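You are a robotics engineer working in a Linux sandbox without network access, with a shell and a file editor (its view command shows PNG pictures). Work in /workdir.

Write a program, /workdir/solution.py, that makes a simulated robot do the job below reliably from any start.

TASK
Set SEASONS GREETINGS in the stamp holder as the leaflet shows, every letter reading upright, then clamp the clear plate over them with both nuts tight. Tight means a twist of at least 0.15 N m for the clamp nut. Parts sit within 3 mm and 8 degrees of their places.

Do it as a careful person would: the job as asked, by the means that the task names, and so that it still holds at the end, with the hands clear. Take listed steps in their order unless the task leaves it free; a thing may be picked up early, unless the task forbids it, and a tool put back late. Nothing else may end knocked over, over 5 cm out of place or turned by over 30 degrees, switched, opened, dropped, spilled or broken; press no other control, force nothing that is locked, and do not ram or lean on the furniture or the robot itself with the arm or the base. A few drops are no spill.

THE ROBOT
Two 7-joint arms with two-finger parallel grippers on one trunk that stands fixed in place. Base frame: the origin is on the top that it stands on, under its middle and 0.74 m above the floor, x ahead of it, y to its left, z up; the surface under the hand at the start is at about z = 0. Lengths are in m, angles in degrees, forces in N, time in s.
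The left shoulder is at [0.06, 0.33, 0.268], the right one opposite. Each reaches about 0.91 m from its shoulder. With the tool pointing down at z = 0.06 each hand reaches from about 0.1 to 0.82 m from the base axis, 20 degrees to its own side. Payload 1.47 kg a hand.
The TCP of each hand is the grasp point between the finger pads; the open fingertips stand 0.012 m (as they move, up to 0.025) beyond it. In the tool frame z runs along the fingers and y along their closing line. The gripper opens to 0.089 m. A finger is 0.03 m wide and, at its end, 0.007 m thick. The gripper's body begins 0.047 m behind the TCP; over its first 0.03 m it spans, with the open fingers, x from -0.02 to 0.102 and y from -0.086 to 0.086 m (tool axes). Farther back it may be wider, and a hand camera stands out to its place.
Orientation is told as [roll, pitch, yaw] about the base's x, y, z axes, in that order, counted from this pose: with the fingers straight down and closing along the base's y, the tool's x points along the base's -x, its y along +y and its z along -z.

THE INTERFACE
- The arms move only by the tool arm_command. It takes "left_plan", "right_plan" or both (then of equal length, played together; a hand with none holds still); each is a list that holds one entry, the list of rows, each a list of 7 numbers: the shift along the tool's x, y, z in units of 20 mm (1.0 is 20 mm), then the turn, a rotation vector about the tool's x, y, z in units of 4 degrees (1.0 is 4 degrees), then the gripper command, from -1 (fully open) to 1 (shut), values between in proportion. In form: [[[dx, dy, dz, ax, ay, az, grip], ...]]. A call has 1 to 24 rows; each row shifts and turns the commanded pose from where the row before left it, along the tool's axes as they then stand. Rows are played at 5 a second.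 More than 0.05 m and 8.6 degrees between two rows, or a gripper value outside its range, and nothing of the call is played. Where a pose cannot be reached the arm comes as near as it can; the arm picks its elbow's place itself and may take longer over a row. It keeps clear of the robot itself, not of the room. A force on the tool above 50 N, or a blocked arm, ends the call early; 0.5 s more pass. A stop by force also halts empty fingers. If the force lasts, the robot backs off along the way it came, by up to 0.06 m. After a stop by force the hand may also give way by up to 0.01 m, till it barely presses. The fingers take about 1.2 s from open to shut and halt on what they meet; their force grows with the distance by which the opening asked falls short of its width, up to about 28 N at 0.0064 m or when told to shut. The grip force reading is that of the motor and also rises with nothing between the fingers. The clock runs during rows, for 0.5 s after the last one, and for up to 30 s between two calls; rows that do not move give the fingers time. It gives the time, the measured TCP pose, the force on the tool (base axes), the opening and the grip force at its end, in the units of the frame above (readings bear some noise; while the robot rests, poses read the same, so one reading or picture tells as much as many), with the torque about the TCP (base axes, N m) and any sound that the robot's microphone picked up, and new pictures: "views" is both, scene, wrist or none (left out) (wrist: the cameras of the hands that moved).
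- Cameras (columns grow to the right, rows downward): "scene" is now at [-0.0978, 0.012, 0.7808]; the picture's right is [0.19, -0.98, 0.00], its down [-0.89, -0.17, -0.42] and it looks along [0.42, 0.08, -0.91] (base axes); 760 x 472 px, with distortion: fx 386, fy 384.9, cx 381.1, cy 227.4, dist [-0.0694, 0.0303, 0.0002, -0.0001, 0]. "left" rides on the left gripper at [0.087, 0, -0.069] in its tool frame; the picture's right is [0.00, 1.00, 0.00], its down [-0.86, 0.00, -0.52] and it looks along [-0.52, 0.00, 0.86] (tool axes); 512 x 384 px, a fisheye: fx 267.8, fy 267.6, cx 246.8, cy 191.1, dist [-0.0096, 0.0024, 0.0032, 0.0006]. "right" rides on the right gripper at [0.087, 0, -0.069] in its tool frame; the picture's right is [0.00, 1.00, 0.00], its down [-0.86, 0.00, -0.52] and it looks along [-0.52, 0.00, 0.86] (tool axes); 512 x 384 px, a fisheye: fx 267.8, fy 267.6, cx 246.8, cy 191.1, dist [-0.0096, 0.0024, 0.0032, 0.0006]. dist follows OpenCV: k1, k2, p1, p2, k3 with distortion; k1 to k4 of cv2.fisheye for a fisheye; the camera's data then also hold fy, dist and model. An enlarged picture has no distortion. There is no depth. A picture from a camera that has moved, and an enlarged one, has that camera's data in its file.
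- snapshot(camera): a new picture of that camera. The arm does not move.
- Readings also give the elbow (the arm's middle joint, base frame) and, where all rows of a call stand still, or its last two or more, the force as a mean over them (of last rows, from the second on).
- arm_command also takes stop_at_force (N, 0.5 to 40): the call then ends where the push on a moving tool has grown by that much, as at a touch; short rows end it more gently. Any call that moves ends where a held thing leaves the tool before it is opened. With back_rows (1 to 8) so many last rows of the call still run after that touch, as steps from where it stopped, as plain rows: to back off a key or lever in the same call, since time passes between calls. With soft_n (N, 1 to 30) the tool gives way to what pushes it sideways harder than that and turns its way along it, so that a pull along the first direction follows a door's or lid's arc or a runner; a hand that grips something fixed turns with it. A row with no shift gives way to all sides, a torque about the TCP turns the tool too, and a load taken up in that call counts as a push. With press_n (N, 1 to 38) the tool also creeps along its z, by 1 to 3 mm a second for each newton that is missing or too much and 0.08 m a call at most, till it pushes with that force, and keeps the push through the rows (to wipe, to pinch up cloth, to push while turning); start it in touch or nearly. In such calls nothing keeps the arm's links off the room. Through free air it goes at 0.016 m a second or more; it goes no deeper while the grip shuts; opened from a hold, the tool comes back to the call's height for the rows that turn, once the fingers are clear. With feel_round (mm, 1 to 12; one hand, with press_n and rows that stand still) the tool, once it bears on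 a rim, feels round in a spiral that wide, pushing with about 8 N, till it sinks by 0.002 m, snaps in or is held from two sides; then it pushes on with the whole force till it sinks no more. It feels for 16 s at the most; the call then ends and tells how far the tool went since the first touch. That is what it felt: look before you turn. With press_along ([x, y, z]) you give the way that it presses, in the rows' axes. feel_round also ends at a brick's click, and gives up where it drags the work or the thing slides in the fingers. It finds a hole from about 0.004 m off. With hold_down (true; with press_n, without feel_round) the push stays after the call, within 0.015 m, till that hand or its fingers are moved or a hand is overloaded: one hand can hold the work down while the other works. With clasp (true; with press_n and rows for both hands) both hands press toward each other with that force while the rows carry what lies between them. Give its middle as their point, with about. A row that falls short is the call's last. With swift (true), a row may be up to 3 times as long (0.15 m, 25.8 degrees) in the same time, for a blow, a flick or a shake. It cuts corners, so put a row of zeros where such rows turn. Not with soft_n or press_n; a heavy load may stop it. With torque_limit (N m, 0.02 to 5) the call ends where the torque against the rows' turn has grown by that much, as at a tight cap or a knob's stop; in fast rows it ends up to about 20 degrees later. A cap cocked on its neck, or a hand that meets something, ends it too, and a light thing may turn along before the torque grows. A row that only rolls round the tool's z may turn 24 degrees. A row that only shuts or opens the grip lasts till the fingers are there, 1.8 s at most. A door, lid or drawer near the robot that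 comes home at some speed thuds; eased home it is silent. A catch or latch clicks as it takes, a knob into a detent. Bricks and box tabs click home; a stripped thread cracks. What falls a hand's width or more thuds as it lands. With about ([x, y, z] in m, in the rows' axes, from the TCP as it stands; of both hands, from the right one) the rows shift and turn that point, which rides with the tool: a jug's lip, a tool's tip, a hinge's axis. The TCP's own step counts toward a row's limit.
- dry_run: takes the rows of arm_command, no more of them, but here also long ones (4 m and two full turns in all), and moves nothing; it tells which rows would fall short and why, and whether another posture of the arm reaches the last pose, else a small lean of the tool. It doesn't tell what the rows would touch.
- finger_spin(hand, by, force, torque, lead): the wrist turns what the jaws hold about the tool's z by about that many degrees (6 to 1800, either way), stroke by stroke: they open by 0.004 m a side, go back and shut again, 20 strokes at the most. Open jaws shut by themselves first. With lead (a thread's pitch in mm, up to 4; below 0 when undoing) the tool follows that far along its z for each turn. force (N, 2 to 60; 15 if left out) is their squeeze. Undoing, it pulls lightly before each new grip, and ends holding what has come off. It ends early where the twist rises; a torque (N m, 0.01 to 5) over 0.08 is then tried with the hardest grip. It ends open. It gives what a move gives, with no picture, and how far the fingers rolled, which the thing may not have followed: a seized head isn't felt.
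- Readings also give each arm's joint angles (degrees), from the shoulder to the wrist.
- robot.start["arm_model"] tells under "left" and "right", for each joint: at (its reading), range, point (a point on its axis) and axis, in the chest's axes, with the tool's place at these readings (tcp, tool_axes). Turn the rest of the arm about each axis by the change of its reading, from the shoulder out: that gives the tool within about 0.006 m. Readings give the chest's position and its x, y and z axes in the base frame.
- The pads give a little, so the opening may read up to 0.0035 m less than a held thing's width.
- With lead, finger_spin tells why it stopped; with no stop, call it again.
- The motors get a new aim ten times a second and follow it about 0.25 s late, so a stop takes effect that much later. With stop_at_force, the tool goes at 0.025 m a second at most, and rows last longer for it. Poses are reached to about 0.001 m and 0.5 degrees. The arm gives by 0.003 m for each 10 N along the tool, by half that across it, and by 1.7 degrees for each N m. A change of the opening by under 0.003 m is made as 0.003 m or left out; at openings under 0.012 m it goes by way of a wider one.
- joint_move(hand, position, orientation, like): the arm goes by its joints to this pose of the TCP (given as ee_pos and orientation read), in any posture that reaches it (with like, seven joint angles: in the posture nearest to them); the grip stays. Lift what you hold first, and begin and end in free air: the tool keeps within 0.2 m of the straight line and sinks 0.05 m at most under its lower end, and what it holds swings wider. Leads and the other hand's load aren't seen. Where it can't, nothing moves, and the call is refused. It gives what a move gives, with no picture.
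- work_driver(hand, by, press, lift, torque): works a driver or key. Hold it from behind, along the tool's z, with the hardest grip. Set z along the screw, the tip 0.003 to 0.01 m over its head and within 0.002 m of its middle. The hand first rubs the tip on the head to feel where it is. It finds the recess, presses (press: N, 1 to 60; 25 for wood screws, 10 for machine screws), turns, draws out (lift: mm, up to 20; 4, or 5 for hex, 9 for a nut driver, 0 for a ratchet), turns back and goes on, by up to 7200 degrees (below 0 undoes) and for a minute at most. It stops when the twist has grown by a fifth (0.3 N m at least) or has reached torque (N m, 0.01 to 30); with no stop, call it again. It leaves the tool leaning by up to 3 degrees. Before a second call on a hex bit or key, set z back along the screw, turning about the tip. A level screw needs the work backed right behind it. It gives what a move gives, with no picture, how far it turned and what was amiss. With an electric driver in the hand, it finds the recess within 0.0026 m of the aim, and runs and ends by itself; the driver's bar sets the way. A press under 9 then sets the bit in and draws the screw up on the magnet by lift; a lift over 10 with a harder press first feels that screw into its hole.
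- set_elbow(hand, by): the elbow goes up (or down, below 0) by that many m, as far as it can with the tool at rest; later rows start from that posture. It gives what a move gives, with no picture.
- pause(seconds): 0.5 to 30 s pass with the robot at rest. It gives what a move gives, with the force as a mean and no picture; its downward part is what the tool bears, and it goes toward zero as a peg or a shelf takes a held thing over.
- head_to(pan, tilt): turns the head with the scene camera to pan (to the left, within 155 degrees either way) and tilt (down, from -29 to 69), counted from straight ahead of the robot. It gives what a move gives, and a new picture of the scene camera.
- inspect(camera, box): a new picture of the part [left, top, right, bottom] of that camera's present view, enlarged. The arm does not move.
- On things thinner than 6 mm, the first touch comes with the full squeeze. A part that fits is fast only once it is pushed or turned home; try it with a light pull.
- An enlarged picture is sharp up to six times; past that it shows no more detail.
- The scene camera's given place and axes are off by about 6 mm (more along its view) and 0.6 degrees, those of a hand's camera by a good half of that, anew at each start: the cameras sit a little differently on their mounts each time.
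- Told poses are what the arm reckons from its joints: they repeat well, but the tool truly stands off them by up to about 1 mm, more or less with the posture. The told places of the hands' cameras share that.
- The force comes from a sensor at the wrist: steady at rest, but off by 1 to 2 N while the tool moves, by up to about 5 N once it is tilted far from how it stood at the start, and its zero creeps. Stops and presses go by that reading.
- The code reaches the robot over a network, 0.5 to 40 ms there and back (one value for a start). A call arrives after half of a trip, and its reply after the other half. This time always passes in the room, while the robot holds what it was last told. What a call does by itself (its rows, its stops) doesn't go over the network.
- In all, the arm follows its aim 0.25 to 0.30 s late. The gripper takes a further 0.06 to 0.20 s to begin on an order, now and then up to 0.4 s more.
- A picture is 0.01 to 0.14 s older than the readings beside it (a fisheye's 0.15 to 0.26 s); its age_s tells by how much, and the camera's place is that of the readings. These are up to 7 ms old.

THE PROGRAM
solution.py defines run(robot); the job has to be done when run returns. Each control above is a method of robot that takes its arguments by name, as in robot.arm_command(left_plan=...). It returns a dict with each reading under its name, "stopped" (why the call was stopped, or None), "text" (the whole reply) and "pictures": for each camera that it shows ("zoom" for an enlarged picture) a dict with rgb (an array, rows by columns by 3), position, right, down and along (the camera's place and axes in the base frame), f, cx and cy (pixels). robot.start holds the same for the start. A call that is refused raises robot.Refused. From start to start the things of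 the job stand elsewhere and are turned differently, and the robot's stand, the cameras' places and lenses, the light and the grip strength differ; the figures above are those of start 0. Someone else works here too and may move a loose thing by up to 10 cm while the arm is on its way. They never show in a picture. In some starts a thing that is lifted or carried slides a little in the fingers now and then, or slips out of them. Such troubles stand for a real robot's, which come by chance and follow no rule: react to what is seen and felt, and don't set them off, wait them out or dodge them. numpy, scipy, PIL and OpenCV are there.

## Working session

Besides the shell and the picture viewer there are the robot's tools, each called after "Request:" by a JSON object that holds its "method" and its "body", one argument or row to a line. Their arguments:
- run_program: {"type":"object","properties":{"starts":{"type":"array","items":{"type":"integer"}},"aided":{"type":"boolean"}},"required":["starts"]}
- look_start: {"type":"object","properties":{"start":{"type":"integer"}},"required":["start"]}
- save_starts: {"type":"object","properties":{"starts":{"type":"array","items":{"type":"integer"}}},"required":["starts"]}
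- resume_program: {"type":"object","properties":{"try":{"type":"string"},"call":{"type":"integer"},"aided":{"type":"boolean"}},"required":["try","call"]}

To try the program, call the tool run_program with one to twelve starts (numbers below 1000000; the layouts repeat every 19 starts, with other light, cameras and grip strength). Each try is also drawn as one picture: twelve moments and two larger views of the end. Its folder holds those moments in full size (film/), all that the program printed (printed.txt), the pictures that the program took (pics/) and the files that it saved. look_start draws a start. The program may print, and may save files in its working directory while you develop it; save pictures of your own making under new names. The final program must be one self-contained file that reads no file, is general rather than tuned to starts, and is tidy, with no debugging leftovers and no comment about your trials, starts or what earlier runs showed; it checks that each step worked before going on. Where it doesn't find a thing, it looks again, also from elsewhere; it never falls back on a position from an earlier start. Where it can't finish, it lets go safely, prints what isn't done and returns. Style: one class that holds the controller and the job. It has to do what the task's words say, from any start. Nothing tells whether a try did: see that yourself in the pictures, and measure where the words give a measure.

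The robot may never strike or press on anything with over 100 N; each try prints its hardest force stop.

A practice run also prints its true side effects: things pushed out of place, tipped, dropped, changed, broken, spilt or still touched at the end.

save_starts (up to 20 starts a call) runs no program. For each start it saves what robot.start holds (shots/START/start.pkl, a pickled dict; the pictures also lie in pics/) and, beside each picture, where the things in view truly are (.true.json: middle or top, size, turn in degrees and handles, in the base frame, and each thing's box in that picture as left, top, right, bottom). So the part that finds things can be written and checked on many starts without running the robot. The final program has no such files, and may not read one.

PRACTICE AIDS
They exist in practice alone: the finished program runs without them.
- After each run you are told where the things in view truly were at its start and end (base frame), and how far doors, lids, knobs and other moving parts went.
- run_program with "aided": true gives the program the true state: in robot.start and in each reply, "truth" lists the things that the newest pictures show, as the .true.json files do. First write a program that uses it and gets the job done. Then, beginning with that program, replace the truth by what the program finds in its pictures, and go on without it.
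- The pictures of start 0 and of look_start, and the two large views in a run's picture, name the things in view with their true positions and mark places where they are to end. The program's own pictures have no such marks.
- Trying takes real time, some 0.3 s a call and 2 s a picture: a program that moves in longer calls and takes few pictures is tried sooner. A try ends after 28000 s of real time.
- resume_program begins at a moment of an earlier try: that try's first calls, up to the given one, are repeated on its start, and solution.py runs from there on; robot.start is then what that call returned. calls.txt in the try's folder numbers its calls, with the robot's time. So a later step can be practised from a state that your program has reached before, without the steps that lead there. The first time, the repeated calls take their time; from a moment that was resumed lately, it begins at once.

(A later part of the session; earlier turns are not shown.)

```bash
cd /workdir && cat src/d_pictures.py && sed -n 1,140p src/d_search.py
```

```text
# ------------------------------------------------------------------------------------ pictures
# A view is a pinhole picture: its image, the camera's pose, focal length f and centre, the boxes
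# that block its sight, and the jig's pose.

REACHES = (2.5, 1.8, 1.2, 0.8, 0.6)     # how far the rounds of a fit look for edges


def camera_pose(picture):
    return from_axes(picture["position"], [picture[axis] for axis in ("right", "down", "along")])


def changed(record, **values):
    return SimpleNamespace(**{**vars(record), **values})


def project(view, points):
    local = (np.asarray(points, float) - view.pose[:3, 3]) @ view.pose[:3, :3]
    return local[..., :2] / np.maximum(local[..., 2:], 1.0) * view.f + view.centre


def along_sight(view, point, height):
    """The point at that height which the view shows at the same pixel."""
    eye = view.pose[:3, 3]
    return eye + (point - eye) * (height - eye[2]) / (point[2] - eye[2])


def point_at(view, pixel, height):
    ahead = moved(view.pose, np.append((pixel - view.centre) / view.f, 1.0))
    return along_sight(view, ahead, height)


def pixel_size(view, point):
    return float((point - view.pose[:3, 3]) @ view.pose[:3, 2]) / view.f


def in_picture(view, pixels, margin=2):
    height, width = view.image.shape[:2]
    return np.all((pixels > margin) & (pixels < (width - 1 - margin, height - 1 - margin)), axis=-1)


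def shows(view, points):
    return in_picture(view, project(view, points)) & ~hidden(points, view.pose[:3, 3], view.blockers)


def without(view, solids):
    """The view with what these boxes cover painted out."""
    image = view.image.copy()
    for corners in corners_of(solids):
        outline = cv2.convexHull(np.clip(project(view, corners), -1e4, 1e4).astype(np.int32))
        cv2.fillConvexPoly(image, outline, (np.nan,) * 3)
    return changed(view, image=image, blockers=np.vstack([view.blockers, solids]))


def colours_at(image, pixels):
    grid = pixels.astype(np.float32).reshape(len(pixels), -1, 2)
    values = cv2.remap(image, grid[..., 0], grid[..., 1], cv2.INTER_LINEAR, borderMode=cv2.BORDER_REPLICATE)
    return values.reshape(pixels.shape[:-1] + image.shape[2:])


def plane_points(pose, half, step):
    """A grid on a pose's xy plane; as in a picture from above, rows run along -x, columns along -y."""
    x, y = (np.arange(round(h / step), -round(h / step) - 1, -1) * step for h in half)
    return moved(pose, np.stack(np.broadcast_arrays(x[:, None], y[None], 0.0), axis=-1))


def flattened(view, points):
    """The picture as it falls on a grid of points."""
    pixels = project(view, points)
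    row, column = len(pixels) // 2, pixels.shape[1] // 2
    stride = np.linalg.norm(pixels[row, column] - pixels[row, column - 1])
    image = cv2.GaussianBlur(view.image, (0, 0), 0.4 * stride) if stride > 1.5 else view.image
    return colours_at(image, pixels)


def find_edges(view, points, directions, reach):
    """The picture's edge nearest to each point: its pixel, its normal and how far it is trusted."""
    size = pixel_size(view, points.mean(axis=0))
    reach = max(reach / size, 1.5)
    step = max(0.5, reach / 12, 0.12 / size)
    pixels = project(view, points)
    tangents = unit(project(view, points + 0.1 * directions) - pixels)
    normals = tangents[:, ::-1] * (1, -1)
    count = math.ceil(reach / step) + 3
    offsets = np.arange(-count, count + 1) * step
    line = pixels[:, None] + normals[:, None] * offsets[:, None]
    spread = max(1.0, 0.3 / size)
    profile = sum(colours_at(view.image, line + tangents[:, None] * spread * k) for k in (-1, 0, 1))
    profile = np.log(profile / 3 + 20)
    slope = np.linalg.norm(profile[:, 4:] + profile[:, 3:-1] - profile[:, 1:-3] - profile[:, :-4], axis=2) / 2
    slope = np.nan_to_num(slope)
    inner, offsets = slope[:, 1:-1], offsets[3:-3]
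    peaks = (inner >= slope[:, 2:]) & (inner >= slope[:, :-2])
    best = np.argmax(peaks * np.sqrt(np.minimum(inner, 0.4)) * np.exp(-(offsets / reach) ** 2), axis=1)
    rows = np.arange(len(points))
    before, at, after = slope[rows, best], slope[rows, best + 1], slope[rows, best + 2]
    fraction = np.clip(0.5 * (before - after) / (before - 2 * at + after - 1e-9), -1, 1)
    found = pixels + normals * (offsets[best] + step * fraction)[:, None]
    return found, normals, np.clip((at * peaks[rows, best] - 0.015) / 0.06, 0, 1)


def match_edges(view, shape, pose, reach):
    """The share of a shape that the view shows, those points, and the picture's edges nearest to them."""
    points, directions = seen_edges(shape, pose, view.pose[:3, 3])
    shown = shows(view, moved(pose, points))
    if shown.sum() < 12:
        return None
    points, directions = points[shown], directions[shown] @ pose[:3, :3].T
    return (shown.mean(), points, *find_edges(view, moved(pose, points), directions, reach))


def fit_shape(view, shape, pose, reaches, sigmas, anchor=None, axes=np.eye(4)):
    """Lay a shape's edges on those of a view.

    The sigmas tell how far the shape may shift along and turn about the given axes, counted from
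    the anchor.  Gives the pose and its support: the share of the shape's edges that the picture bears
    out, in the direction where that share is least.
    """
    anchor = pose if anchor is None else anchor
    eye, camera = view.pose[:3, 3], view.pose[:3, :3]
    size = pixel_size(view, pose[:3, 3])
    noise = 0.12 + 0.4 * size
    stiffness = np.kron(np.eye(2), axes[:3, :3].T) / np.asarray(sigmas, float)[:, None]
    for reach in reaches:
        matches = match_edges(view, shape, pose, reach)
        if matches is None:
            return pose, 0.0
        share, points, found, normals, trust = matches
        for _ in range(3):
            world = moved(pose, points)
            local = (world - eye) @ camera
            error = np.sum((project(view, world) - found) * normals, axis=1) * size
            slant = -np.sum(normals * local[:, :2], axis=1) / local[:, 2]
            pull = np.column_stack([normals, slant]) @ camera.T * (view.f * size / local[:, 2:])
            jacobian = np.hstack([pull, np.radians(np.cross(world - pose[:3, 3], pull))])
            weight = trust / (1 + (error / max(noise, reach / 3)) ** 2) / (2 * noise) ** 2
            strain = stiffness @ np.r_[(pose - anchor)[:3, 3], rotation_vector(pose @ inverse(anchor))]
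            step = -np.linalg.solve(jacobian.T * weight @ jacobian + stiffness.T @ stiffness,
                                    jacobian.T @ (weight * error) + stiffness.T @ strain)
            pose = placed(frame(turn=step[3:]) @ pose, pose[:3, 3] + step[:3])
    borne = trust * np.exp(-(error / (2 * noise)) ** 2)
    weakest = np.linalg.eigvals(np.linalg.solve(normals.T @ normals + 1e-3 * np.eye(2),
                                                normals.T * borne @ normals)).real.min()
    return pose, float(weakest * min(1, 0.25 + share))


def calibrate(views, shape, seen_poses, pose, mount_sigmas, pose_sigmas):
    """How a camera sits on its mount, and the shape's pose, from where each view alone shows the shape."""
    sigmas = np.r_[mount_sigmas, pose_sigmas, np.full(3 * len(views), 0.05)]

    def solution(values):
        return frame(values[:3], values[3:6]), pose @ frame(values[6:9], values[9:12])

    def errors(values, matches):
        mount, place = solution(values)
        result = [values / sigmas]
        for view, shift, (_, points, found, normals, trust) in zip(views, values[12:].reshape(-1, 3), matches):
            camera = changed(view, pose=frame(shift) @ view.pose @ mount)
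            miss = np.sum((project(camera, moved(place, points)) - found) * normals, axis=1)
            result.append(trust * miss)
        return np.concatenate(result)

    values = np.zeros(len(sigmas))
    for loss, reach in (("linear", 0.8), ("soft_l1", 1.5), ("soft_l1", 0.8)):
        matches = [match_edges(view, shape, seen, reach) for view, seen in zip(views, seen_poses)]
        values = least_squares(errors, values, loss=loss, x_scale=sigmas, max_nfev=40, args=(matches,)).x
        mount, place = solution(values)
        seen_poses = [view.pose @ inverse(frame(shift) @ view.pose @ mount) @ place
                      for view, shift in zip(views, values[12:].reshape(-1, 3))]
    return solution(values)


# ------------------------------------------------------------------------------ finding things

def hues(image):
    """How red and how yellow each pixel is."""
    logs = np.log(cv2.GaussianBlur(image, (0, 0), 1.0) + 4)
    return logs[..., 0] - logs[..., 1], logs[..., 1] - logs[..., 2]


def coloured_like(kind, image):
    red, yellow = hues(image)
    if kind == "glare":
        return (red < 0.08) & (yellow > 0.06) & (image[..., 1] > 200)
    if kind == "nut":
        return (yellow - red > 0.36) & (red > -0.06) & (red < 0.6)
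    if kind == "peg":
        return (red > 0) & (yellow > 0.08) & (yellow < 0.75) & (yellow > red - 0.02)
    return (red > 0.17) & (red < 0.62) & (yellow > 0.05) & (yellow < red + 0.04)


def patches(mask, least):
    """The pixels (column, row) of each connected patch of a mask that has that many."""
    count, labels, stats, _ = cv2.connectedComponentsWithStats(mask.astype(np.uint8))
    found = []
    for label in range(1, count):
        left, top, width, height, area = stats[label]
        if area >= least:
            found.append(np.argwhere(labels[top:top + height, left:left + width] == label)[:, ::-1] + (left, top))
    return found


def resampled(view, point, size, half):
    """The part of a view that lies round a point, with pixels of the given size."""
    scale = pixel_size(view, point) / size
    image = cv2.GaussianBlur(view.image, (0, 0), 0.4 / scale) if scale < 0.7 else view.image
    shift = np.asarray(half) - scale * project(view, point)
    image = cv2.warpAffine(image, np.c_[scale * np.eye(2), shift], (2 * half[0] + 1, 2 * half[1] + 1),
                           borderMode=cv2.BORDER_REPLICATE)
    return changed(view, image=image, f=view.f * scale, centre=view.centre * scale + shift)


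def edge_evidence(image):
    """For eight directions of an edge's normal: how clearly each pixel has such an edge, from 0 to 1."""
    logs = np.log(image + 20)
    right, down = (cv2.Sobel(logs, cv2.CV_32F, *order) / 8 for order in ((1, 0), (0, 1)))
    slopes = np.array([np.linalg.norm(right * math.cos(turn) + down * math.sin(turn), axis=2)
                       for turn in np.arange(8) * np.pi / 8])
    return np.nan_to_num(np.clip((slopes - 1.2 * np.roll(slopes, 4, axis=0) - 0.012) / 0.05, 0, 1))


def search(view, shape, poses, span, kind=None, count=4):
    """Shift each of the poses across the line of sight; gives those whose edges then match best."""
    eye, centre = view.pose[:3, 3], poses[0][:3, 3]
    half = math.ceil(1.3 * np.linalg.norm(shape[0][:, :3], axis=1).max()) + span + 2
    small = resampled(view, centre, 1.0, (half, half))
    maps = [0.5 * (layer + cv2.dilate(layer, np.ones((3, 3)))) - 0.45 for layer in edge_evidence(small.image)]
    maps.append(coloured_like(kind, small.image) - np.float32(1))
    windows = sliding_window_view(np.array(maps), (2 * span + 1, 2 * span + 1), axis=(1, 2))
    inside = KINDS[kind].inside if kind else np.zeros((0, 3))
    found = []
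    for pose in poses:
        points, directions = seen_edges(shape, pose, eye)
        world = moved(pose, np.vstack([points, inside]))
        pixels = project(small, world)
        along = project(small, moved(pose, points + directions)) - pixels[:len(points)]
        layers = np.r_[np.round(np.arctan2(along[:, 0], -along[:, 1]) * 8 / np.pi) % 8, [8] * len(inside)]
        corners = np.clip(np.round(pixels) - span, 0, 2 * (half - span))
        layers, columns, rows = np.c_[layers, corners][shows(view, world)].astype(int).T
        scores = windows[layers, rows, columns].sum(axis=0)
        shift = np.array(np.unravel_index(np.argmax(scores), scores.shape))[::-1] - span
        shift = view.pose[:3, :2] @ shift * pixel_size(small, pose[:3, 3])
        found.append((scores.max(), frame(shift) @ pose))
    return [pose for _, pose in sorted(found, key=lambda entry: -entry[0])[:count]]


def best_of(fits):
    return max(fits, key=lambda fit: fit[1])


def clearly_better(first, second, margin):
    """The second fit if its support is higher by that much, else the first."""
    return second if second[1] > first[1] + margin else first


def locate(view, shape, poses, span, sigmas, kind=None, count=4, **prior):
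    """The best fit of a shape near some poses, and its support."""
    return best_of(fit_shape(view, shape, pose, REACHES, sigmas, **prior)
                   for pose in search(view, shape, poses, span, kind, count))


def turned_about(pose, turns):
    return [pose @ frame(turn=(0, 0, turn)) for turn in turns]


def brown_bars(view, height, length):
    """The poses, with y along them, of the brown patches that are about that long."""
    mask = cv2.morphologyEx(coloured_like("plate", view.image).astype(np.uint8), cv2.MORPH_OPEN, np.ones((3, 3)))
    found = []
    for pixels in patches(mask, 300):
        outline = cv2.convexHull(pixels)[:, 0]
        points = np.array([point_at(view, pixel, height)[:2] for pixel in outline], np.float32)
        middle, sides, turn = cv2.minAreaRect(points)
        if 0.8 * length < max(sides) < 1.3 * length and min(sides) < 0.5 * length:
            turn = (turn + 90 * (sides[0] > sides[1]) + 90) % 180 - 90
            found.append(frame((*middle, 0), (0, 0, turn)))
    return found


def row_contrast(view, jig):
    """How much darker the view is at the rows' last sockets than one pitch beyond them."""
    points = moved(jig, ROW_ENDS)
    socket, wood = np.log(colours_at(cv2.GaussianBlur(view.image[..., 0], (0, 0), 1), project(view, points)) + 10)
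    shown = shows(view, points[0]) & shows(view, points[1])
    return np.sum((wood - socket) * shown) / max(shown.sum(), 1)


def fit_holder(view, guess):
    """The jig's pose near a guess, and its support.  Only the rows' ends tell fits one socket apart."""
    sigmas = (9, 9, 6, 0.7, 0.7, 5)
    poses = [pose for height in (0, -4, 4, -8, 8)
             for pose in turned_about(raised(guess, height), (0, -1.5, 1.5, -3, 3))]
    pose, _ = locate(view, HOLDER_SHAPE, poses, 32, sigmas)
    pose = max((pose @ frame((0, shift, 0)) for shift in (-20, 0, 20)), key=lambda jig: row_contrast(view, jig))
    return fit_shape(view, HOLDER_SHAPE, pose, REACHES, sigmas, anchor=levelled(pose))


def find_holder(view, guesses):
    """The jig's pose as this view alone shows it, or None."""
    for guess in guesses:
        pose, support = fit_holder(view, guess)
        for _ in range(2):
            pose, support = best_of([(pose, support), fit_holder(view, levelled(pose))])
        if support > 0.5 and row_contrast(view, pose) > 0.5:
            return pose
    return None


def find_leaflet(view, jig):
    """The leaflet's pose, from where its white meets the table's wood, or None."""
    wood = np.clip(sum(hues(view.image)), 0.2, 0.45)
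    rim = np.array([(0, y, -1, 0) for y in range(-200, 201, 20)]
```

```bash
cd /workdir && cat dev/tail.py && cat dev/x13.py && cat dev/build.py && cat dev/sub.py && cat dev/lg.py && cat dev/sv.py && ls dev runs | head -150
```

```text
# ---- development only
import time as _time, pickle as _pickle, json as _json, os as _os
np.set_printoptions(precision=2, suppress=True, linewidth=200)
_LOG = open('log.txt', 'w'); _N = [0]; _T0 = _time.time(); _JOB = [None]; _VIEWS = {}
def log(*a):
    j = _JOB[0]
    print('%6.1f' % (j.reading['clock'] if j else 0), '%5.0f' % (_time.time() - _T0), 'c%d' % _N[0], *a, file=_LOG, flush=True)
def ps(p): return '%s %s' % (np.round(p[:3, 3], 2), np.round(rotation_vector(p), 1))
def _wrap(name, after=None, before=None):
    f = getattr(StampJob, name, None)
    if f is None: return
    def g(self, *a, **k):
        _JOB[0] = self
        if before: before(self, *a, **k)
        try: r = f(self, *a, **k)
        except Mishap as e:
            if not getattr(e, 'told', 0): log('MISHAP in', name, e); e.told = 1
            raise
        if after: after(self, r, *a, **k)
        return r
    setattr(StampJob, name, g)
def _call(self, r, control, **k):
    _N[0] += 1
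    if r.get('stopped'): log('  stopped', control, r['stopped'][:60] if 'as much as was asked' in r['stopped'] else r['stopped'], [self.reading[h + '_ft_force'] for h in HANDS])
    if 'press_n' in k or control not in ('arm_command', 'inspect', 'joint_move', 'head_to', 'pause') or any(w in r['text'] for w in ('thud', 'crack', 'click', 'heard')): log('  text', ' | '.join(l for l in r['text'].split('\n') if not l.startswith(('left_', 'right_', 'chest', 'head pan', 'clock')))[:500])
    if getattr(self, 'leaflet', None) is not None and control != 'inspect':
        for h in HANDS:
            room = arm_room(self.arms[h], self.joints(h)[None], gripper_solids(20), self.jig @ ROOM_SOLIDS, 30).min()
            if room < 0: log('  NEAR WALL', h, round(room), self.joints(h))
    if r.get('truth'): self._truth = r['truth']
_wrap('call', _call)
def _look(self, v, camera, *a, **k):
    v.id = _N[0]
    _pickle.dump(SimpleNamespace(**{**vars(v), 'image': cv2.imencode('.jpg', v.image.astype(np.uint8), [1, 97])[1], 'camera': camera, 'tool': self.tool(camera) if camera in HANDS else None, 'jig': self.jig}), open('v%04d.pkl' % _N[0], 'wb'))
_wrap('look', _look)
def _swing(self, r, hand, pose, like):
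    if not r: log('  REFUSED', hand, np.round(pose[:3, 3]), np.round(pose[:3, 2], 2), np.round(like), 'from', np.round(self.joints(hand)))
_wrap('swing', _swing)
def _glide(self, r, hand, target, **k):
    log('  glide', hand, 'err', np.round((self.tool(hand) - target)[:3, 3], 1), np.round(rotation_vector(self.tool(hand) @ inverse(target)), 1), 'z %.1f' % self.tool(hand)[2, 3], 'F', self.reading[hand + '_ft_force'], 'w %.1f' % self.width(hand), '' if r else 'STOP')
_wrap('glide', _glide)
_wrap('travel', lambda self, r, hand, t: log('  travel', hand, np.round(t[:3, 3]), np.round(self.joints(hand))))
def _near(self, pose):
    tr = getattr(self, '_truth', None) or []
    if isinstance(tr, dict): tr = tr.get('things', [])
    c = moved(pose, (0, 0, -9.5))
    t = min(tr, key=lambda t: np.linalg.norm(np.array(t['centre']) * 1e3 - c), default=None)
    return '' if t is None else 'truth %s d%s yaw %s tilt %s' % (t['name'][-1], np.round(c - np.array(t['centre']) * 1e3, 1), t.get('yaw'), t.get('tilt'))
_wrap('measure', lambda self, r, hand, part: log('measure', part.kind, part.letter, ps(part.pose), 'tilt %.0f' % tilt(part.pose), _near(self, part.pose) if part.kind == 'peg' else ''))
_wrap('sight_held', lambda self, r, goal, *a: log('held', 'shift', ps(inverse(self.held.grip) @ self._g0), 'goal', np.round((r - goal)[:3, 3], 2), _near(self, self.tool(self.held.hand) @ inverse(self.held.grip))), lambda self, *a: setattr(self, '_g0', self.held.grip))
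def _plan(self, p, place):
    log('plan', place.letter or place.kind, None if p is None else (p.hand, p.part.letter, np.round(p.part.pose[:3, 3]).tolist(), 'tilt %.0f/%.0f' % (180 - tilt(p.part.pose @ p.grip), 180 - tilt(p.goal @ p.grip)), np.round(inverse(p.grip)[:3, 3], 1).tolist(), 'FINAL' if p.place else ('aside', np.round(p.goal[:3, 3]).tolist(), round(float(tilt(p.goal))))))
_wrap('plan_for', _plan)
_wrap('calibrate_hand', lambda self, r, hand: log('calib', hand, ps(self.mounts[hand]), 'jig', ps(r)))
_wrap('prepare', lambda self, r: log('prepared', ps(self.mounts['scene']), 'leaflet', ps(inverse(self.jig) @ self.leaflet @ inverse(LEAFLET_LEAN))))
_wrap('survey', lambda self, r: log('survey', ' '.join('%s(%.0f,%.0f,%.0f%s)' % (p.letter or p.kind, *p.pose[:3, 3], ' t%.0f' % tilt(p.pose) if tilt(p.pose) > 5 else '') for p in self.parts if not p.fixed)))
for _n in ('pick', 'put', 'fill', 'reach'): _wrap(_n)
_fit, _locate, _depth = fit_shape, locate, [0]
def _record(name, view, shape, r):
    if not _depth[0] and getattr(view, 'id', None) and view.image.shape[1] < 700:
        log('   ', name, 'v%d' % view.id, 'sup %.2f' % r[1], ps(r[0]))
        pts = seen_edges(shape, r[0], view.pose[:3, 3])[0]; pts = moved(r[0], pts)
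        _pickle.dump((view.id, project(view, pts[shows(view, pts)]).astype(np.float32), r[1]), open('fits.pkl', 'ab'))
def fit_shape(view, shape, *a, **k):
    r = _fit(view, shape, *a, **k); _record('fit', view, shape, r); return r
def locate(view, shape, *a, **k):
    _depth[0] += 1
    try: r = _locate(view, shape, *a, **k)
    finally: _depth[0] -= 1
    _record('locate', view, shape, r); return r
_init = StampJob.__init__
def _init2(self, robot):
    if 'arm_model' not in robot.start or len(robot.start.get('pictures') or {}) < 3:
        st = _pickle.load(open('/workdir/shots/0/start.pkl', 'rb'))
        class R:
            start = {**st, **{k: v for k, v in robot.pause(seconds=0.5).items() if k != 'pictures'}}
            def __getattr__(s, n): return getattr(robot, n)
        return _init(self, R())
    _init(self, robot)
StampJob.__init__ = _init2

def resumed(robot, run):
    import glob, re
    job = StampJob(robot); _JOB[0] = job
    D = glob.glob('/workdir/runs/%s*' % run)[0]
    if _os.path.exists(D + '/prepared.pkl'):
        job.mounts, job.jig, job.leaflet, job.lenses = _pickle.load(open(D + '/prepared.pkl', 'rb'))
    else:
        for f in sorted(glob.glob(D + '/v*.pkl'))[12:]:
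            v = _pickle.load(open(f, 'rb')); job.jig = v.jig
            if v.tool is not None: job.mounts[v.camera] = inverse(v.tool @ HAND_CAMERA) @ v.pose
        a = [np.array(t.split(), float) for t in re.findall(r'\[(.*?)\]', [l for l in open(D + '/log.txt') if ' prepared ' in l][0])]
        job.mounts['scene'] = frame(a[0], a[1]); job.leaflet = job.jig @ frame(a[2], a[3]) @ LEAFLET_LEAN
        job.lenses = {**job.lenses, **job.call('head_to', pan=0, tilt=62)['pictures']}
    _pickle.dump((job.mounts, job.jig, job.leaflet, job.lenses), open('prepared.pkl', 'wb')); job.prepared = True
    return job
def assume(job, count):
    for place in PLACES[:count]:
        job.parts.append(new_part(place.kind, job.jig @ place.pose, place.letter)); job.parts[-1].fixed = True
_wrap('prepare', lambda self, r: _pickle.dump((self.mounts, self.jig, self.leaflet, self.lenses), open('prepared.pkl', 'wb')))
_wrap('spin', lambda self, r, hand, by, **k: log('spin', hand, round(by), k, 'rolled', r, 'tool', ps(self.tool(hand)), 'T', self.reading[hand + '_torque'], 'F', self.reading[hand + '_ft_force']))
_wrap('recover', None, lambda self: log('RECOVER holds', self.holds()))
for _n in ('check_letters', 'tighten', 'work', 'insert'): _wrap(_n)
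_wrap('work', lambda self, r: log('DONE'))
_rl = read_letter
def read_letter(view, face, pictures, span):
    r = _rl(view, face, pictures, span)
    if (span == 8 or pictures is LETTERS_SQUARE) and r[2] < 0.9 and tilt(face) < 8: log('    read', r[0], '%.2f' % r[2], np.round((r[1] - face)[:2, 3], 1), round(float(angle(r[1], face))))
    return r
log('begin', _time.strftime('%H:%M:%S'))
def run(robot):
    job = resumed(robot, '048_start135')
    assume(job, len(PLACES))
    for place, by in zip(NUT_PLACES, (-250, -330)):
        nut = job.occupant(place)
        plan = job.plan(nut, [nut.pose], KINDS["nut"].fine_grips); h = plan.hand
        job.stand_over(plan); job.approach(plan)
        r = job.call('finger_spin', hand=h, by=float(by), force=30, lead=-PITCH)
        job.aims[h], job.openings[h] = job.tool(h), job.width(h)
        print('undo', r['fingers rolled'], r['stopped'])
        job.let_go(h, plan.width)
    job.run()
# python3 dev/build.py [extra dev files...]  -> solution.py
import sys,glob
s=''.join(open(f).read() for f in sorted(glob.glob('/workdir/src/*.py')))
for f in sys.argv[1:]: s+='\n\n'+open(f).read()
compile(s,'solution.py','exec')
open('/workdir/solution.py','w').write(s)
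print(len(s.splitlines()),'lines')
def sub(f,a,b):
    s=open('/workdir/'+f).read(); assert s.count(a)==1,(f,a,s.count(a)); open('/workdir/'+f,'w').write(s.replace(a,b))
# python3 dev/lg.py RUNPREFIX [maxlines] -> digest of executed set-asides, feel_rounds and mishaps
import sys,glob,re
for d in sorted(glob.glob('/workdir/runs/'+sys.argv[1]+'*')):
    L=open(d+'/log.txt').read().split('\n'); out=[]; plan=''; feel=0; slides=[]; tight=0
    for l in L:
        w=l.split()
        if len(w)<4: continue
        if w[3]=='plan': plan=l
        if w[3]=='held':
            m=re.findall(r'-?\d+\.?\d*',l.split('shift')[1]); s=sum(float(x)**2 for x in m[:3])**.5
            if s>2.5: slides.append('%s@%s'%(round(s,1),w[0]))
            if 'aside' in plan:
                m=re.search(r"\('(.)\w+', (\S+), \[(.*?)\], 'tilt (.*?)'.*aside', \[(.*?)\], (\d+)",plan)
                out.append('%s aside %s %s [%s] %s -> [%s] t%s'%(w[0],plan.split()[4],m[1],m[3].replace('.0',''),m[4],m[5].replace('.0',''),m[6])); plan=''
        if w[3]=='MISHAP': out.append(' '.join([w[0],w[2]]+w[3:]))
        if w[3]=='read': out.append(' '.join([w[0],w[2]]+w[3:]))
        if w[3]=='text' and 'fingers rolled' not in l: feel+=1
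        if w[3]=='stopped' and 'torque grew' in l: tight+=1
    print('==',d.split('/')[-1],'DONE' if any(' DONE' in l for l in L) else 'FAIL',' '.join(L[-2].split()[:3]),'texts',feel,'tight',tight,'slides',' '.join(slides[:6]))
    n=int(sys.argv[2]) if len(sys.argv)>2 else 10
    for o in out[:n]: print('  ',o[:130])
    if len(out)>n: print('   ... %d more'%(len(out)-n))
# python3 dev/sv.py RUNDIR cols scale id id ...   -> scratch/a.png with fits drawn (id:  plain picture with 'n' suffix)
import sys,pickle,cv2,numpy as np,glob
sys.path.insert(0,'/workdir/dev')
from mont import mont
d=glob.glob('/workdir/runs/'+sys.argv[1]+'*')[0];fits=[]
try:
    f=open(d+'/fits.pkl','rb')
    while 1: fits.append(pickle.load(f))
except Exception: pass
ims=[];z=float(sys.argv[3])
for a in sys.argv[4:]:
    i=int(a.rstrip('n'));v=pickle.load(open(d+'/v%04d.pkl'%i,'rb'));im=cv2.resize(cv2.imdecode(v.image,1),None,fx=z,fy=z,interpolation=cv2.INTER_AREA if z<1 else cv2.INTER_CUBIC)
    if not a.endswith('n'):
        for k,(j,px,s) in enumerate([f for f in fits if f[0]==i][-2:]):
            for u in px: cv2.circle(im,tuple(int(x) for x in ((u+.5)*z-.5)*16),14,[(0,255,0),(255,0,255)][k],-1,cv2.LINE_AA,4)
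    cv2.putText(im,str(i),(3,14),0,.5,(255,255,0),1);ims.append(im)
mont(ims,'/workdir/scratch/a.png',int(sys.argv[2]))
dev:
base0.py
build.py
crops.py
dv.py
ev.py
fh.py
fit0.py
glyphs.py
held.py
kin.py
kin0.py
kn.py
last.py
ld.py
lg.py
lg.sh
m1.py
m10.py
m11.py
m12.py
m13.py
m14.py
m15.py
m16.py
m17.py
m18.py
m19.py
m2.py
m20.py
m21.py
m3.py
m4.py
m5.py
m6.py
m7.py
m8.py
m9.py
mont.py
nuts.py
off.py
old_geometry.py
p1.py
p2.py
p3.py
p4.py
p5.py
p6.py
sub.py
sv.py
t1.py
t2.py
t3.py
t4.py
t5.py
t6.py
t7.py
t8.py
tail.py
truth.py
x1.py
x10.py
x11.py
x12.py
x13.py
x2.py
x3.py
x4.py
x5.py
x6.py
x7.py
x8.py
x9.py

runs:
002_start0
003_start0
004_start0
005_start0
006_start1
006_start14
006_start15
006_start17
006_start18
006_start2
006_start5
006_start7
006_start8
006_start9
007_start0
008_start0
009_start0
010_start0
011_start0
012_start0
013_start0
014_start0
015_start0
016_start0
017_start0
018_start0
019_start0
020_start0
021_start0
022_start0
023_start0
024_start0
025_start0
026_start0
027_start0
028_start0
029_start18
029_start2
029_start5
029_start7
030_start10
030_start15
030_start18
030_start2
030_start5
030_start7
031_start21
031_start25
031_start26
031_start27
031_start29
031_start32
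031_start33
031_start36
032_start0
033_start40
033_start44
033_start45
033_start46
033_start52
033_start55
034_start58
034_start59
034_start60
034_start63
034_start64
034_start65
034_start71
034_start74
035_start57
035_start61
035_start62
035_start66
035_start67
035_start68
```

```bash
cd /workdir && grep -n -E ' c(9[5-9]|1[0-3][0-9]) ' runs/056_start178/log.txt | cut -c1-330 | head -60; ls runs/056_start178 | grep -v '^v0' ; sed -n 100,112p runs/056_start178/calls.txt | cut -c1-200
```

```text
134: 154.2   266 c95     fit v95 sup 0.88 [360.89  49.17  40.21] [-0.6 -0.3 -0.5]
135: 154.2   266 c95     locate v95 sup 0.88 [360.94  49.22  40.31] [-0.7 -0.7 -0.3]
136: 154.2   266 c95     fit v95 sup 0.86 [360.86  49.15  40.06] [-0.  -0.  -0.7]
137: 154.2   266 c95 measure peg E [360.86  49.15  40.06] [-0.  -0.  -0.7] tilt 0 
138: 154.2   267 c95 plan A ('left', 'A', [252.0, -257.0, 37.0], 'tilt 0/0', [-6.0, 0.0, 18.5], 'FINAL')
139: 156.6   269 c96   travel right [ 300. -350.  440.] [ -4. -40.  -0. 116.  -0. 104.  -5.]
140: 159.1   271 c97   travel left [ 247. -260.  101.] [ 72.  36.   1.  88.  -1.  56. -74.]
141: 160.1   272 c98   glide left err [-0.2  0.5 -0.1] [ 0. -0.  0.] z 100.4 F [0.0, 0.4, -0.1] w 26.0 
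142: 160.1   273 c99     fit v99 sup 0.91 [ 252.21 -256.14   37.68] [  0.6  -0.  -57.2]
143: 160.1   273 c99     locate v99 sup 0.91 [ 252.18 -256.16   37.74] [  0.7  -0.1 -57.3]
144: 160.1   273 c99     fit v99 sup 0.90 [ 252.55 -255.96   37.1 ] [  0.    0.  -57.4]
145: 160.1   273 c99 measure peg A [ 252.55 -255.96   37.1 ] [  0.    0.  -57.4] tilt 0 
146: 160.1   273 c99 plan A ('left', 'A', [253.0, -256.0, 37.0], 'tilt 0/0', [-6.0, 0.0, 18.5], 'FINAL')
147: 161.6   274 c100   glide left err [-0.   0.8 -0.3] [0.1 0.  0.1] z 77.3 F [-0.1, 0.4, -0.2] w 26.0 
148: 163.5   276 c101   glide left err [-0.1  0.2 -0.4] [-0.  -0.   0.1] z 55.2 F [0.1, 0.1, -0.1] w 26.0 
149: 166.7   278 c103   glide left err [0.  0.3 0.2] [ 0. -0. -0.] z 125.2 F [-0.1, 0.3, -0.3] w 16.0 
150: 169.2   280 c104   travel left [361.  24. 127.] [ 46.   1.   0. 134.   0.  45. -44.]
151: 170.5   282 c105   glide left err [ 0.1 -1.   0.1] [ 0.2  0.2 -0.1] z 97.2 F [0.0, 0.5, -0.4] w 16.0 
152: 170.5   283 c106     fit v106 sup 0.89 [360.96  28.75  79.35] [ 0.5  0.5 -0.3]
153: 170.5   283 c106     fit v106 sup 0.59 [340.31  10.05   0.3 ] [-0.   0.  -0.1]
154: 170.5   283 c106 held shift [-0.01 -0.06 -0.19] [-0.3 -0.3  0.1] goal [0.39 0.45 0.29] 
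155: 172.1   285 c107   glide left err [-0.1 -0.9 -0.2] [ 0.  -0.   0.3] z 81.0 F [-0.4, 0.2, -0.1] w 16.0 
156: 173.9   288 c108   stopped arm_command stopped in row 6 (left hand): the force on the tool changed  [[-0.1, 0.2, -0.1], [-0.1, 0.4, 0.0]]
157: 173.9   288 c108   glide left err [ 0.3 -1.  19.1] [ 0.  -0.   0.3] z 75.8 F [-0.1, 0.2, -0.1] w 16.0 STOP
158: 192.2   332 c109   text left joints allow a turn about the tool's z of: [130.0, -230.0] | the left tool went since the first touch: [-0.0033, 0.0025, -0.0003]
159: 195.4   337 c111   glide left err [-1.8  1.9 -4.9] [0.4 0.3 0.7] z 97.7 F [0.1, 0.5, -0.3] w 26.0 STOP
160: 195.4   338 c112     fit v112 sup 0.27 [361.07  31.08  40.4 ] [ 0.7 -0.1 -0.4]
161: 195.4   338 c112     locate v112 sup 0.94 [358.47  31.68  39.73] [ 0.1 -0.4 -0.2]
162: 195.4   338 c112     fit v112 sup 0.94 [358.41  31.54  39.92] [ 0.  -0.   0.2]
163: 195.4   338 c112 measure peg A [358.41  31.54  39.92] [ 0.  -0.   0.2] tilt 0 
164: 195.4   339 c112 plan A ('left', 'A', [358.0, 32.0, 40.0], 'tilt 0/0', [-9.0, -0.0, 20.5], ('aside', [435.0, 84.0, 37.0], 0))
165: 198.1   341 c113   glide left err [ 0.1  1.3 -0.3] [-0.3 -0.1  0.2] z 105.1 F [0.0, 0.3, -0.3] w 26.0 
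166: 198.1   342 c114     fit v114 sup 0.94 [358.49  31.97  40.04] [ 0.1 -0.2  0.2]
167: 198.1   343 c114     locate v114 sup 0.94 [358.53  32.04  39.95] [ 0.1 -0.5 -0.1]
168: 198.1   343 c114     fit v114 sup 0.93 [358.46  32.01  39.98] [ 0.  -0.   0.4]
169: 198.1   343 c114 measure peg A [358.46  32.01  39.98] [ 0.  -0.   0.4] tilt 0 
170: 198.1   344 c114 plan A ('left', 'A', [358.0, 32.0, 40.0], 'tilt 0/0', [-9.0, -0.0, 20.5], ('aside', [435.0, 84.0, 37.0], 0))
171: 200.5   346 c115   glide left err [-0.3  1.2  0.1] [ 0.2  0.3 -0.1] z 82.6 F [-0.1, 0.2, -0.4] w 26.0 
172: 202.5   347 c116   glide left err [-0.1  1.3 -0.3] [ 0.2 -0.1 -0.1] z 60.2 F [-0.1, 0.2, -0.2] w 26.0 
173: 205.7   350 c118   glide left err [0.2 1.3 0. ] [-0. -0. -0.] z 130.2 F [0.0, 0.4, -0.4] w 16.0 
174: 207.5   352 c120   travel left [435.  77. 107.] [ 36.   7.  -2. 130.   0.  43. -56.]
175: 208.8   353 c121   glide left err [-0.2  0.  -0.4] [ 0.  -0.   0.1] z 76.8 F [0.1, 0.4, -0.4] w 16.0 
176: 208.8   354 c122     fit v122 sup 0.94 [435.04  84.59  56.51] [-0.2 -0.1 -0. ]
177: 208.8   354 c122 held shift [-0.15 -0.19  0.05] [0.1 0.2 0. ] goal [0. 0. 0.] 
178: 210.4   355 c123   glide left err [-0.1  0.4 -0.3] [-0.2 -0.1  0. ] z 61.0 F [0.0, 0.4, -0.3] w 16.0 
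179: 211.8   356 c124   stopped arm_command stopped in row 4 (left hand): the force on the tool changed  [[0.0, 0.2, -0.5], [-0.3, 0.2, 0.1]]
180: 211.8   356 c124   glide left err [-0.   0.5  1.4] [ 0.3 -0.1  0. ] z 57.2 F [0.0, 0.2, -0.5] w 16.0 STOP
181: 214.4   358 c126   glide left err [ 0.2 -0.4  0.6] [0. 0. 0.] z 102.7 F [-0.2, 0.4, -0.4] w 26.0 
182: 214.4   359 c127     fit v127 sup 0.91 [435.03  84.67  36.65] [ 0.4 -0.  -0.3]
183: 214.4   359 c127     locate v127 sup 0.92 [435.07  84.9   36.3 ] [ 0.  -0.2 -0.6]
184: 214.4   359 c127     fit v127 sup 0.92 [435.    84.5   36.85] [ 0.   0.  -0.5]
185: 214.4   359 c127 measure peg A [435.    84.5   36.85] [ 0.   0.  -0.5] tilt 0 
186: 214.4   359 c127 plan A ('left', 'A', [435.0, 84.0, 37.0], 'tilt 0/0', [-6.0, 0.0, 18.5], 'FINAL')
187: 215.7   360 c128   glide left err [-0.3  0.  -0.5] [-0.  -0.1 -0.1] z 99.9 F [0.0, 0.2, -0.4] w 26.0 
188: 215.7   361 c129     fit v129 sup 0.92 [435.1   84.54  36.91] [ 0.3 -0.2 -0.6]
189: 215.7   361 c129     locate v129 sup 0.92 [435.1   84.52  36.93] [ 0.3 -0.2 -0.6]
190: 215.7   361 c129     fit v129 sup 0.91 [435.09  84.51  36.93] [ 0.  -0.  -0.4]
191: 215.7   361 c129 measure peg A [435.09  84.51  36.93] [ 0.  -0.  -0.4] tilt 0 
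192: 215.7   361 c129 plan A ('left', 'A', [435.0, 85.0, 37.0], 'tilt 0/0', [-6.0, 0.0, 18.5], 'FINAL')
193: 217.2   362 c130   glide left err [ 0.2 -0.4  0.1] [-0.  -0.1  0.3] z 77.5 F [0.0, 0.3, -0.2] w 26.0 
calls.txt
film
film.png
fits.pkl
log.txt
pics
prepared.pkl
printed.txt
solution.py
v1000.pkl
v1001.pkl
v1004.pkl
v1011.pkl
v1019.pkl
v1020.pkl
v1021.pkl
v1022.pkl
v1023.pkl
v1024.pkl
v1025.pkl
v1026.pkl
v1027.pkl
v1030.pkl
v1037.pkl
v1039.pkl
v1045.pkl
v1047.pkl
v1055.pkl
v1060.pkl
v1062.pkl
v1069.pkl
v1074.pkl
v1079.pkl
v1086.pkl
v1091.pkl
v1096.pkl
v1104.pkl
v1109.pkl
v1113.pkl
v1120.pkl
v1125.pkl
v1127.pkl
v1135.pkl
v1140.pkl
v1142.pkl
v1149.pkl
v1154.pkl
v1156.pkl
v1164.pkl
v1169.pkl
v1171.pkl
v1178.pkl
v1183.pkl
v1188.pkl
v1195.pkl
v1200.pkl
v1202.pkl
v1211.pkl
v1216.pkl
v1218.pkl
v1226.pkl
v1232.pkl
v1234.pkl
v1242.pkl
v1247.pkl
v1249.pkl
v1257.pkl
v1263.pkl
v1265.pkl
v1274.pkl
v1279.pkl
v1281.pkl
v1289.pkl
v1295.pkl
v1297.pkl
v1306.pkl
v1311.pkl
v1314.pkl
v1315.pkl
v1316.pkl
v1317.pkl
v1318.pkl
v1319.pkl
v1320.pkl
v1321.pkl
v1322.pkl
v1325.pkl
v1334.pkl
v1340.pkl
v1342.pkl
v1350.pkl
v1355.pkl
v1357.pkl
v1366.pkl
v1372.pkl
v1374.pkl
v1382.pkl
v1387.pkl
v1389.pkl
v1398.pkl
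v1404.pkl
v1406.pkl
v1414.pkl
v1419.pkl
v1421.pkl
v1430.pkl
v1432.pkl
v1438.pkl
v1440.pkl
v1448.pkl
v1453.pkl
v1456.pkl
v1457.pkl
v1458.pkl
v1459.pkl
v1460.pkl
v1461.pkl
v1462.pkl
v1463.pkl
v1464.pkl
v1467.pkl
v1476.pkl
v1482.pkl
v1484.pkl
v1493.pkl
v1498.pkl
v1500.pkl
v1509.pkl
v1514.pkl
v1516.pkl
v1525.pkl
v1530.pkl
v1532.pkl
v1541.pkl
v1547.pkl
v1549.pkl
v1557.pkl
v1562.pkl
v1564.pkl
v1573.pkl
v1578.pkl
v1580.pkl
v1589.pkl
v1594.pkl
v1597.pkl
v1598.pkl
v1599.pkl
v1600.pkl
v1601.pkl
v1602.pkl
v1603.pkl
v1604.pkl
v1605.pkl
v1608.pkl
v1617.pkl
v1622.pkl
v1624.pkl
v1632.pkl
v1637.pkl
v1639.pkl
v1648.pkl
v1654.pkl
v1656.pkl
v1664.pkl
v1669.pkl
v1671.pkl
v1679.pkl
v1685.pkl
v1687.pkl
v1695.pkl
v1700.pkl
v1702.pkl
v1711.pkl
v1717.pkl
v1719.pkl
v1727.pkl
v1732.pkl
v1735.pkl
v1736.pkl
v1737.pkl
v1738.pkl
v1739.pkl
v1740.pkl
v1741.pkl
v1742.pkl
v1743.pkl
v1746.pkl
v1754.pkl
v1759.pkl
v1761.pkl
v1773.pkl
v1774.pkl
v1775.pkl
v1776.pkl
v1777.pkl
v1778.pkl
v1779.pkl
v1780.pkl
v1781.pkl
v1784.pkl
v1793.pkl
v1798.pkl
v1800.pkl
v1808.pkl
v1813.pkl
v1815.pkl
v1824.pkl
v1834.pkl
v1835.pkl
v1836.pkl
v1837.pkl
v1838.pkl
v1839.pkl
v1840.pkl
v1841.pkl
v1842.pkl
v1845.pkl
v1854.pkl
v1859.pkl
v1863.pkl
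v1871.pkl
v1876.pkl
v1878.pkl
v1885.pkl
v1891.pkl
v1893.pkl
v1901.pkl
v1906.pkl
v1908.pkl
v1915.pkl
v1921.pkl
v1923.pkl
v1931.pkl
v1936.pkl
v1938.pkl
v1945.pkl
v1955.pkl
v1956.pkl
v1957.pkl
v1958.pkl
v1959.pkl
v1960.pkl
v1961.pkl
v1962.pkl
v1963.pkl
v1964.pkl
v1965.pkl
v1966.pkl
v1967.pkl
v1968.pkl
v1969.pkl
v1970.pkl
v1971.pkl
v1972.pkl
v1973.pkl
v1974.pkl
v1975.pkl
v1978.pkl
v1986.pkl
v1996.pkl
v1997.pkl
v1998.pkl
v1999.pkl
v2000.pkl
v2001.pkl
v2002.pkl
v2003.pkl
v2004.pkl
v2005.pkl
v2006.pkl
v2007.pkl
v2008.pkl
v2009.pkl
v2010.pkl
v2011.pkl
v2012.pkl
v2013.pkl
v2014.pkl
v2015.pkl
v2016.pkl
v2019.pkl
v2022.pkl
v2025.pkl
v2028.pkl
v2031.pkl
v2035.pkl
v2038.pkl
v2041.pkl
v2044.pkl
v2047.pkl
v2050.pkl
v2057.pkl
v2063.pkl
v2065.pkl
v2073.pkl
v2078.pkl
v2080.pkl
v2087.pkl
v2093.pkl
v2095.pkl
v2103.pkl
v2108.pkl
v2110.pkl
v2117.pkl
v2123.pkl
v2125.pkl
v2133.pkl
v2138.pkl
v2140.pkl
v2147.pkl
v2153.pkl
v2155.pkl
v2163.pkl
v2168.pkl
v2171.pkl
v2172.pkl
v2173.pkl
v2174.pkl
v2175.pkl
v2176.pkl
v2177.pkl
v2178.pkl
v2179.pkl
v2182.pkl
v2190.pkl
100 161.6 s arm_command
101 163.5 s arm_command
102 164.9 s arm_command
103 166.7 s arm_command
104 169.2 s joint_move
105 170.5 s arm_command
106 170.5 s inspect
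107 172.1 s arm_command
108 173.9 s arm_command
109 192.2 s arm_command
110 193.8 s arm_command
111 195.4 s arm_command
112 195.4 s inspect
```

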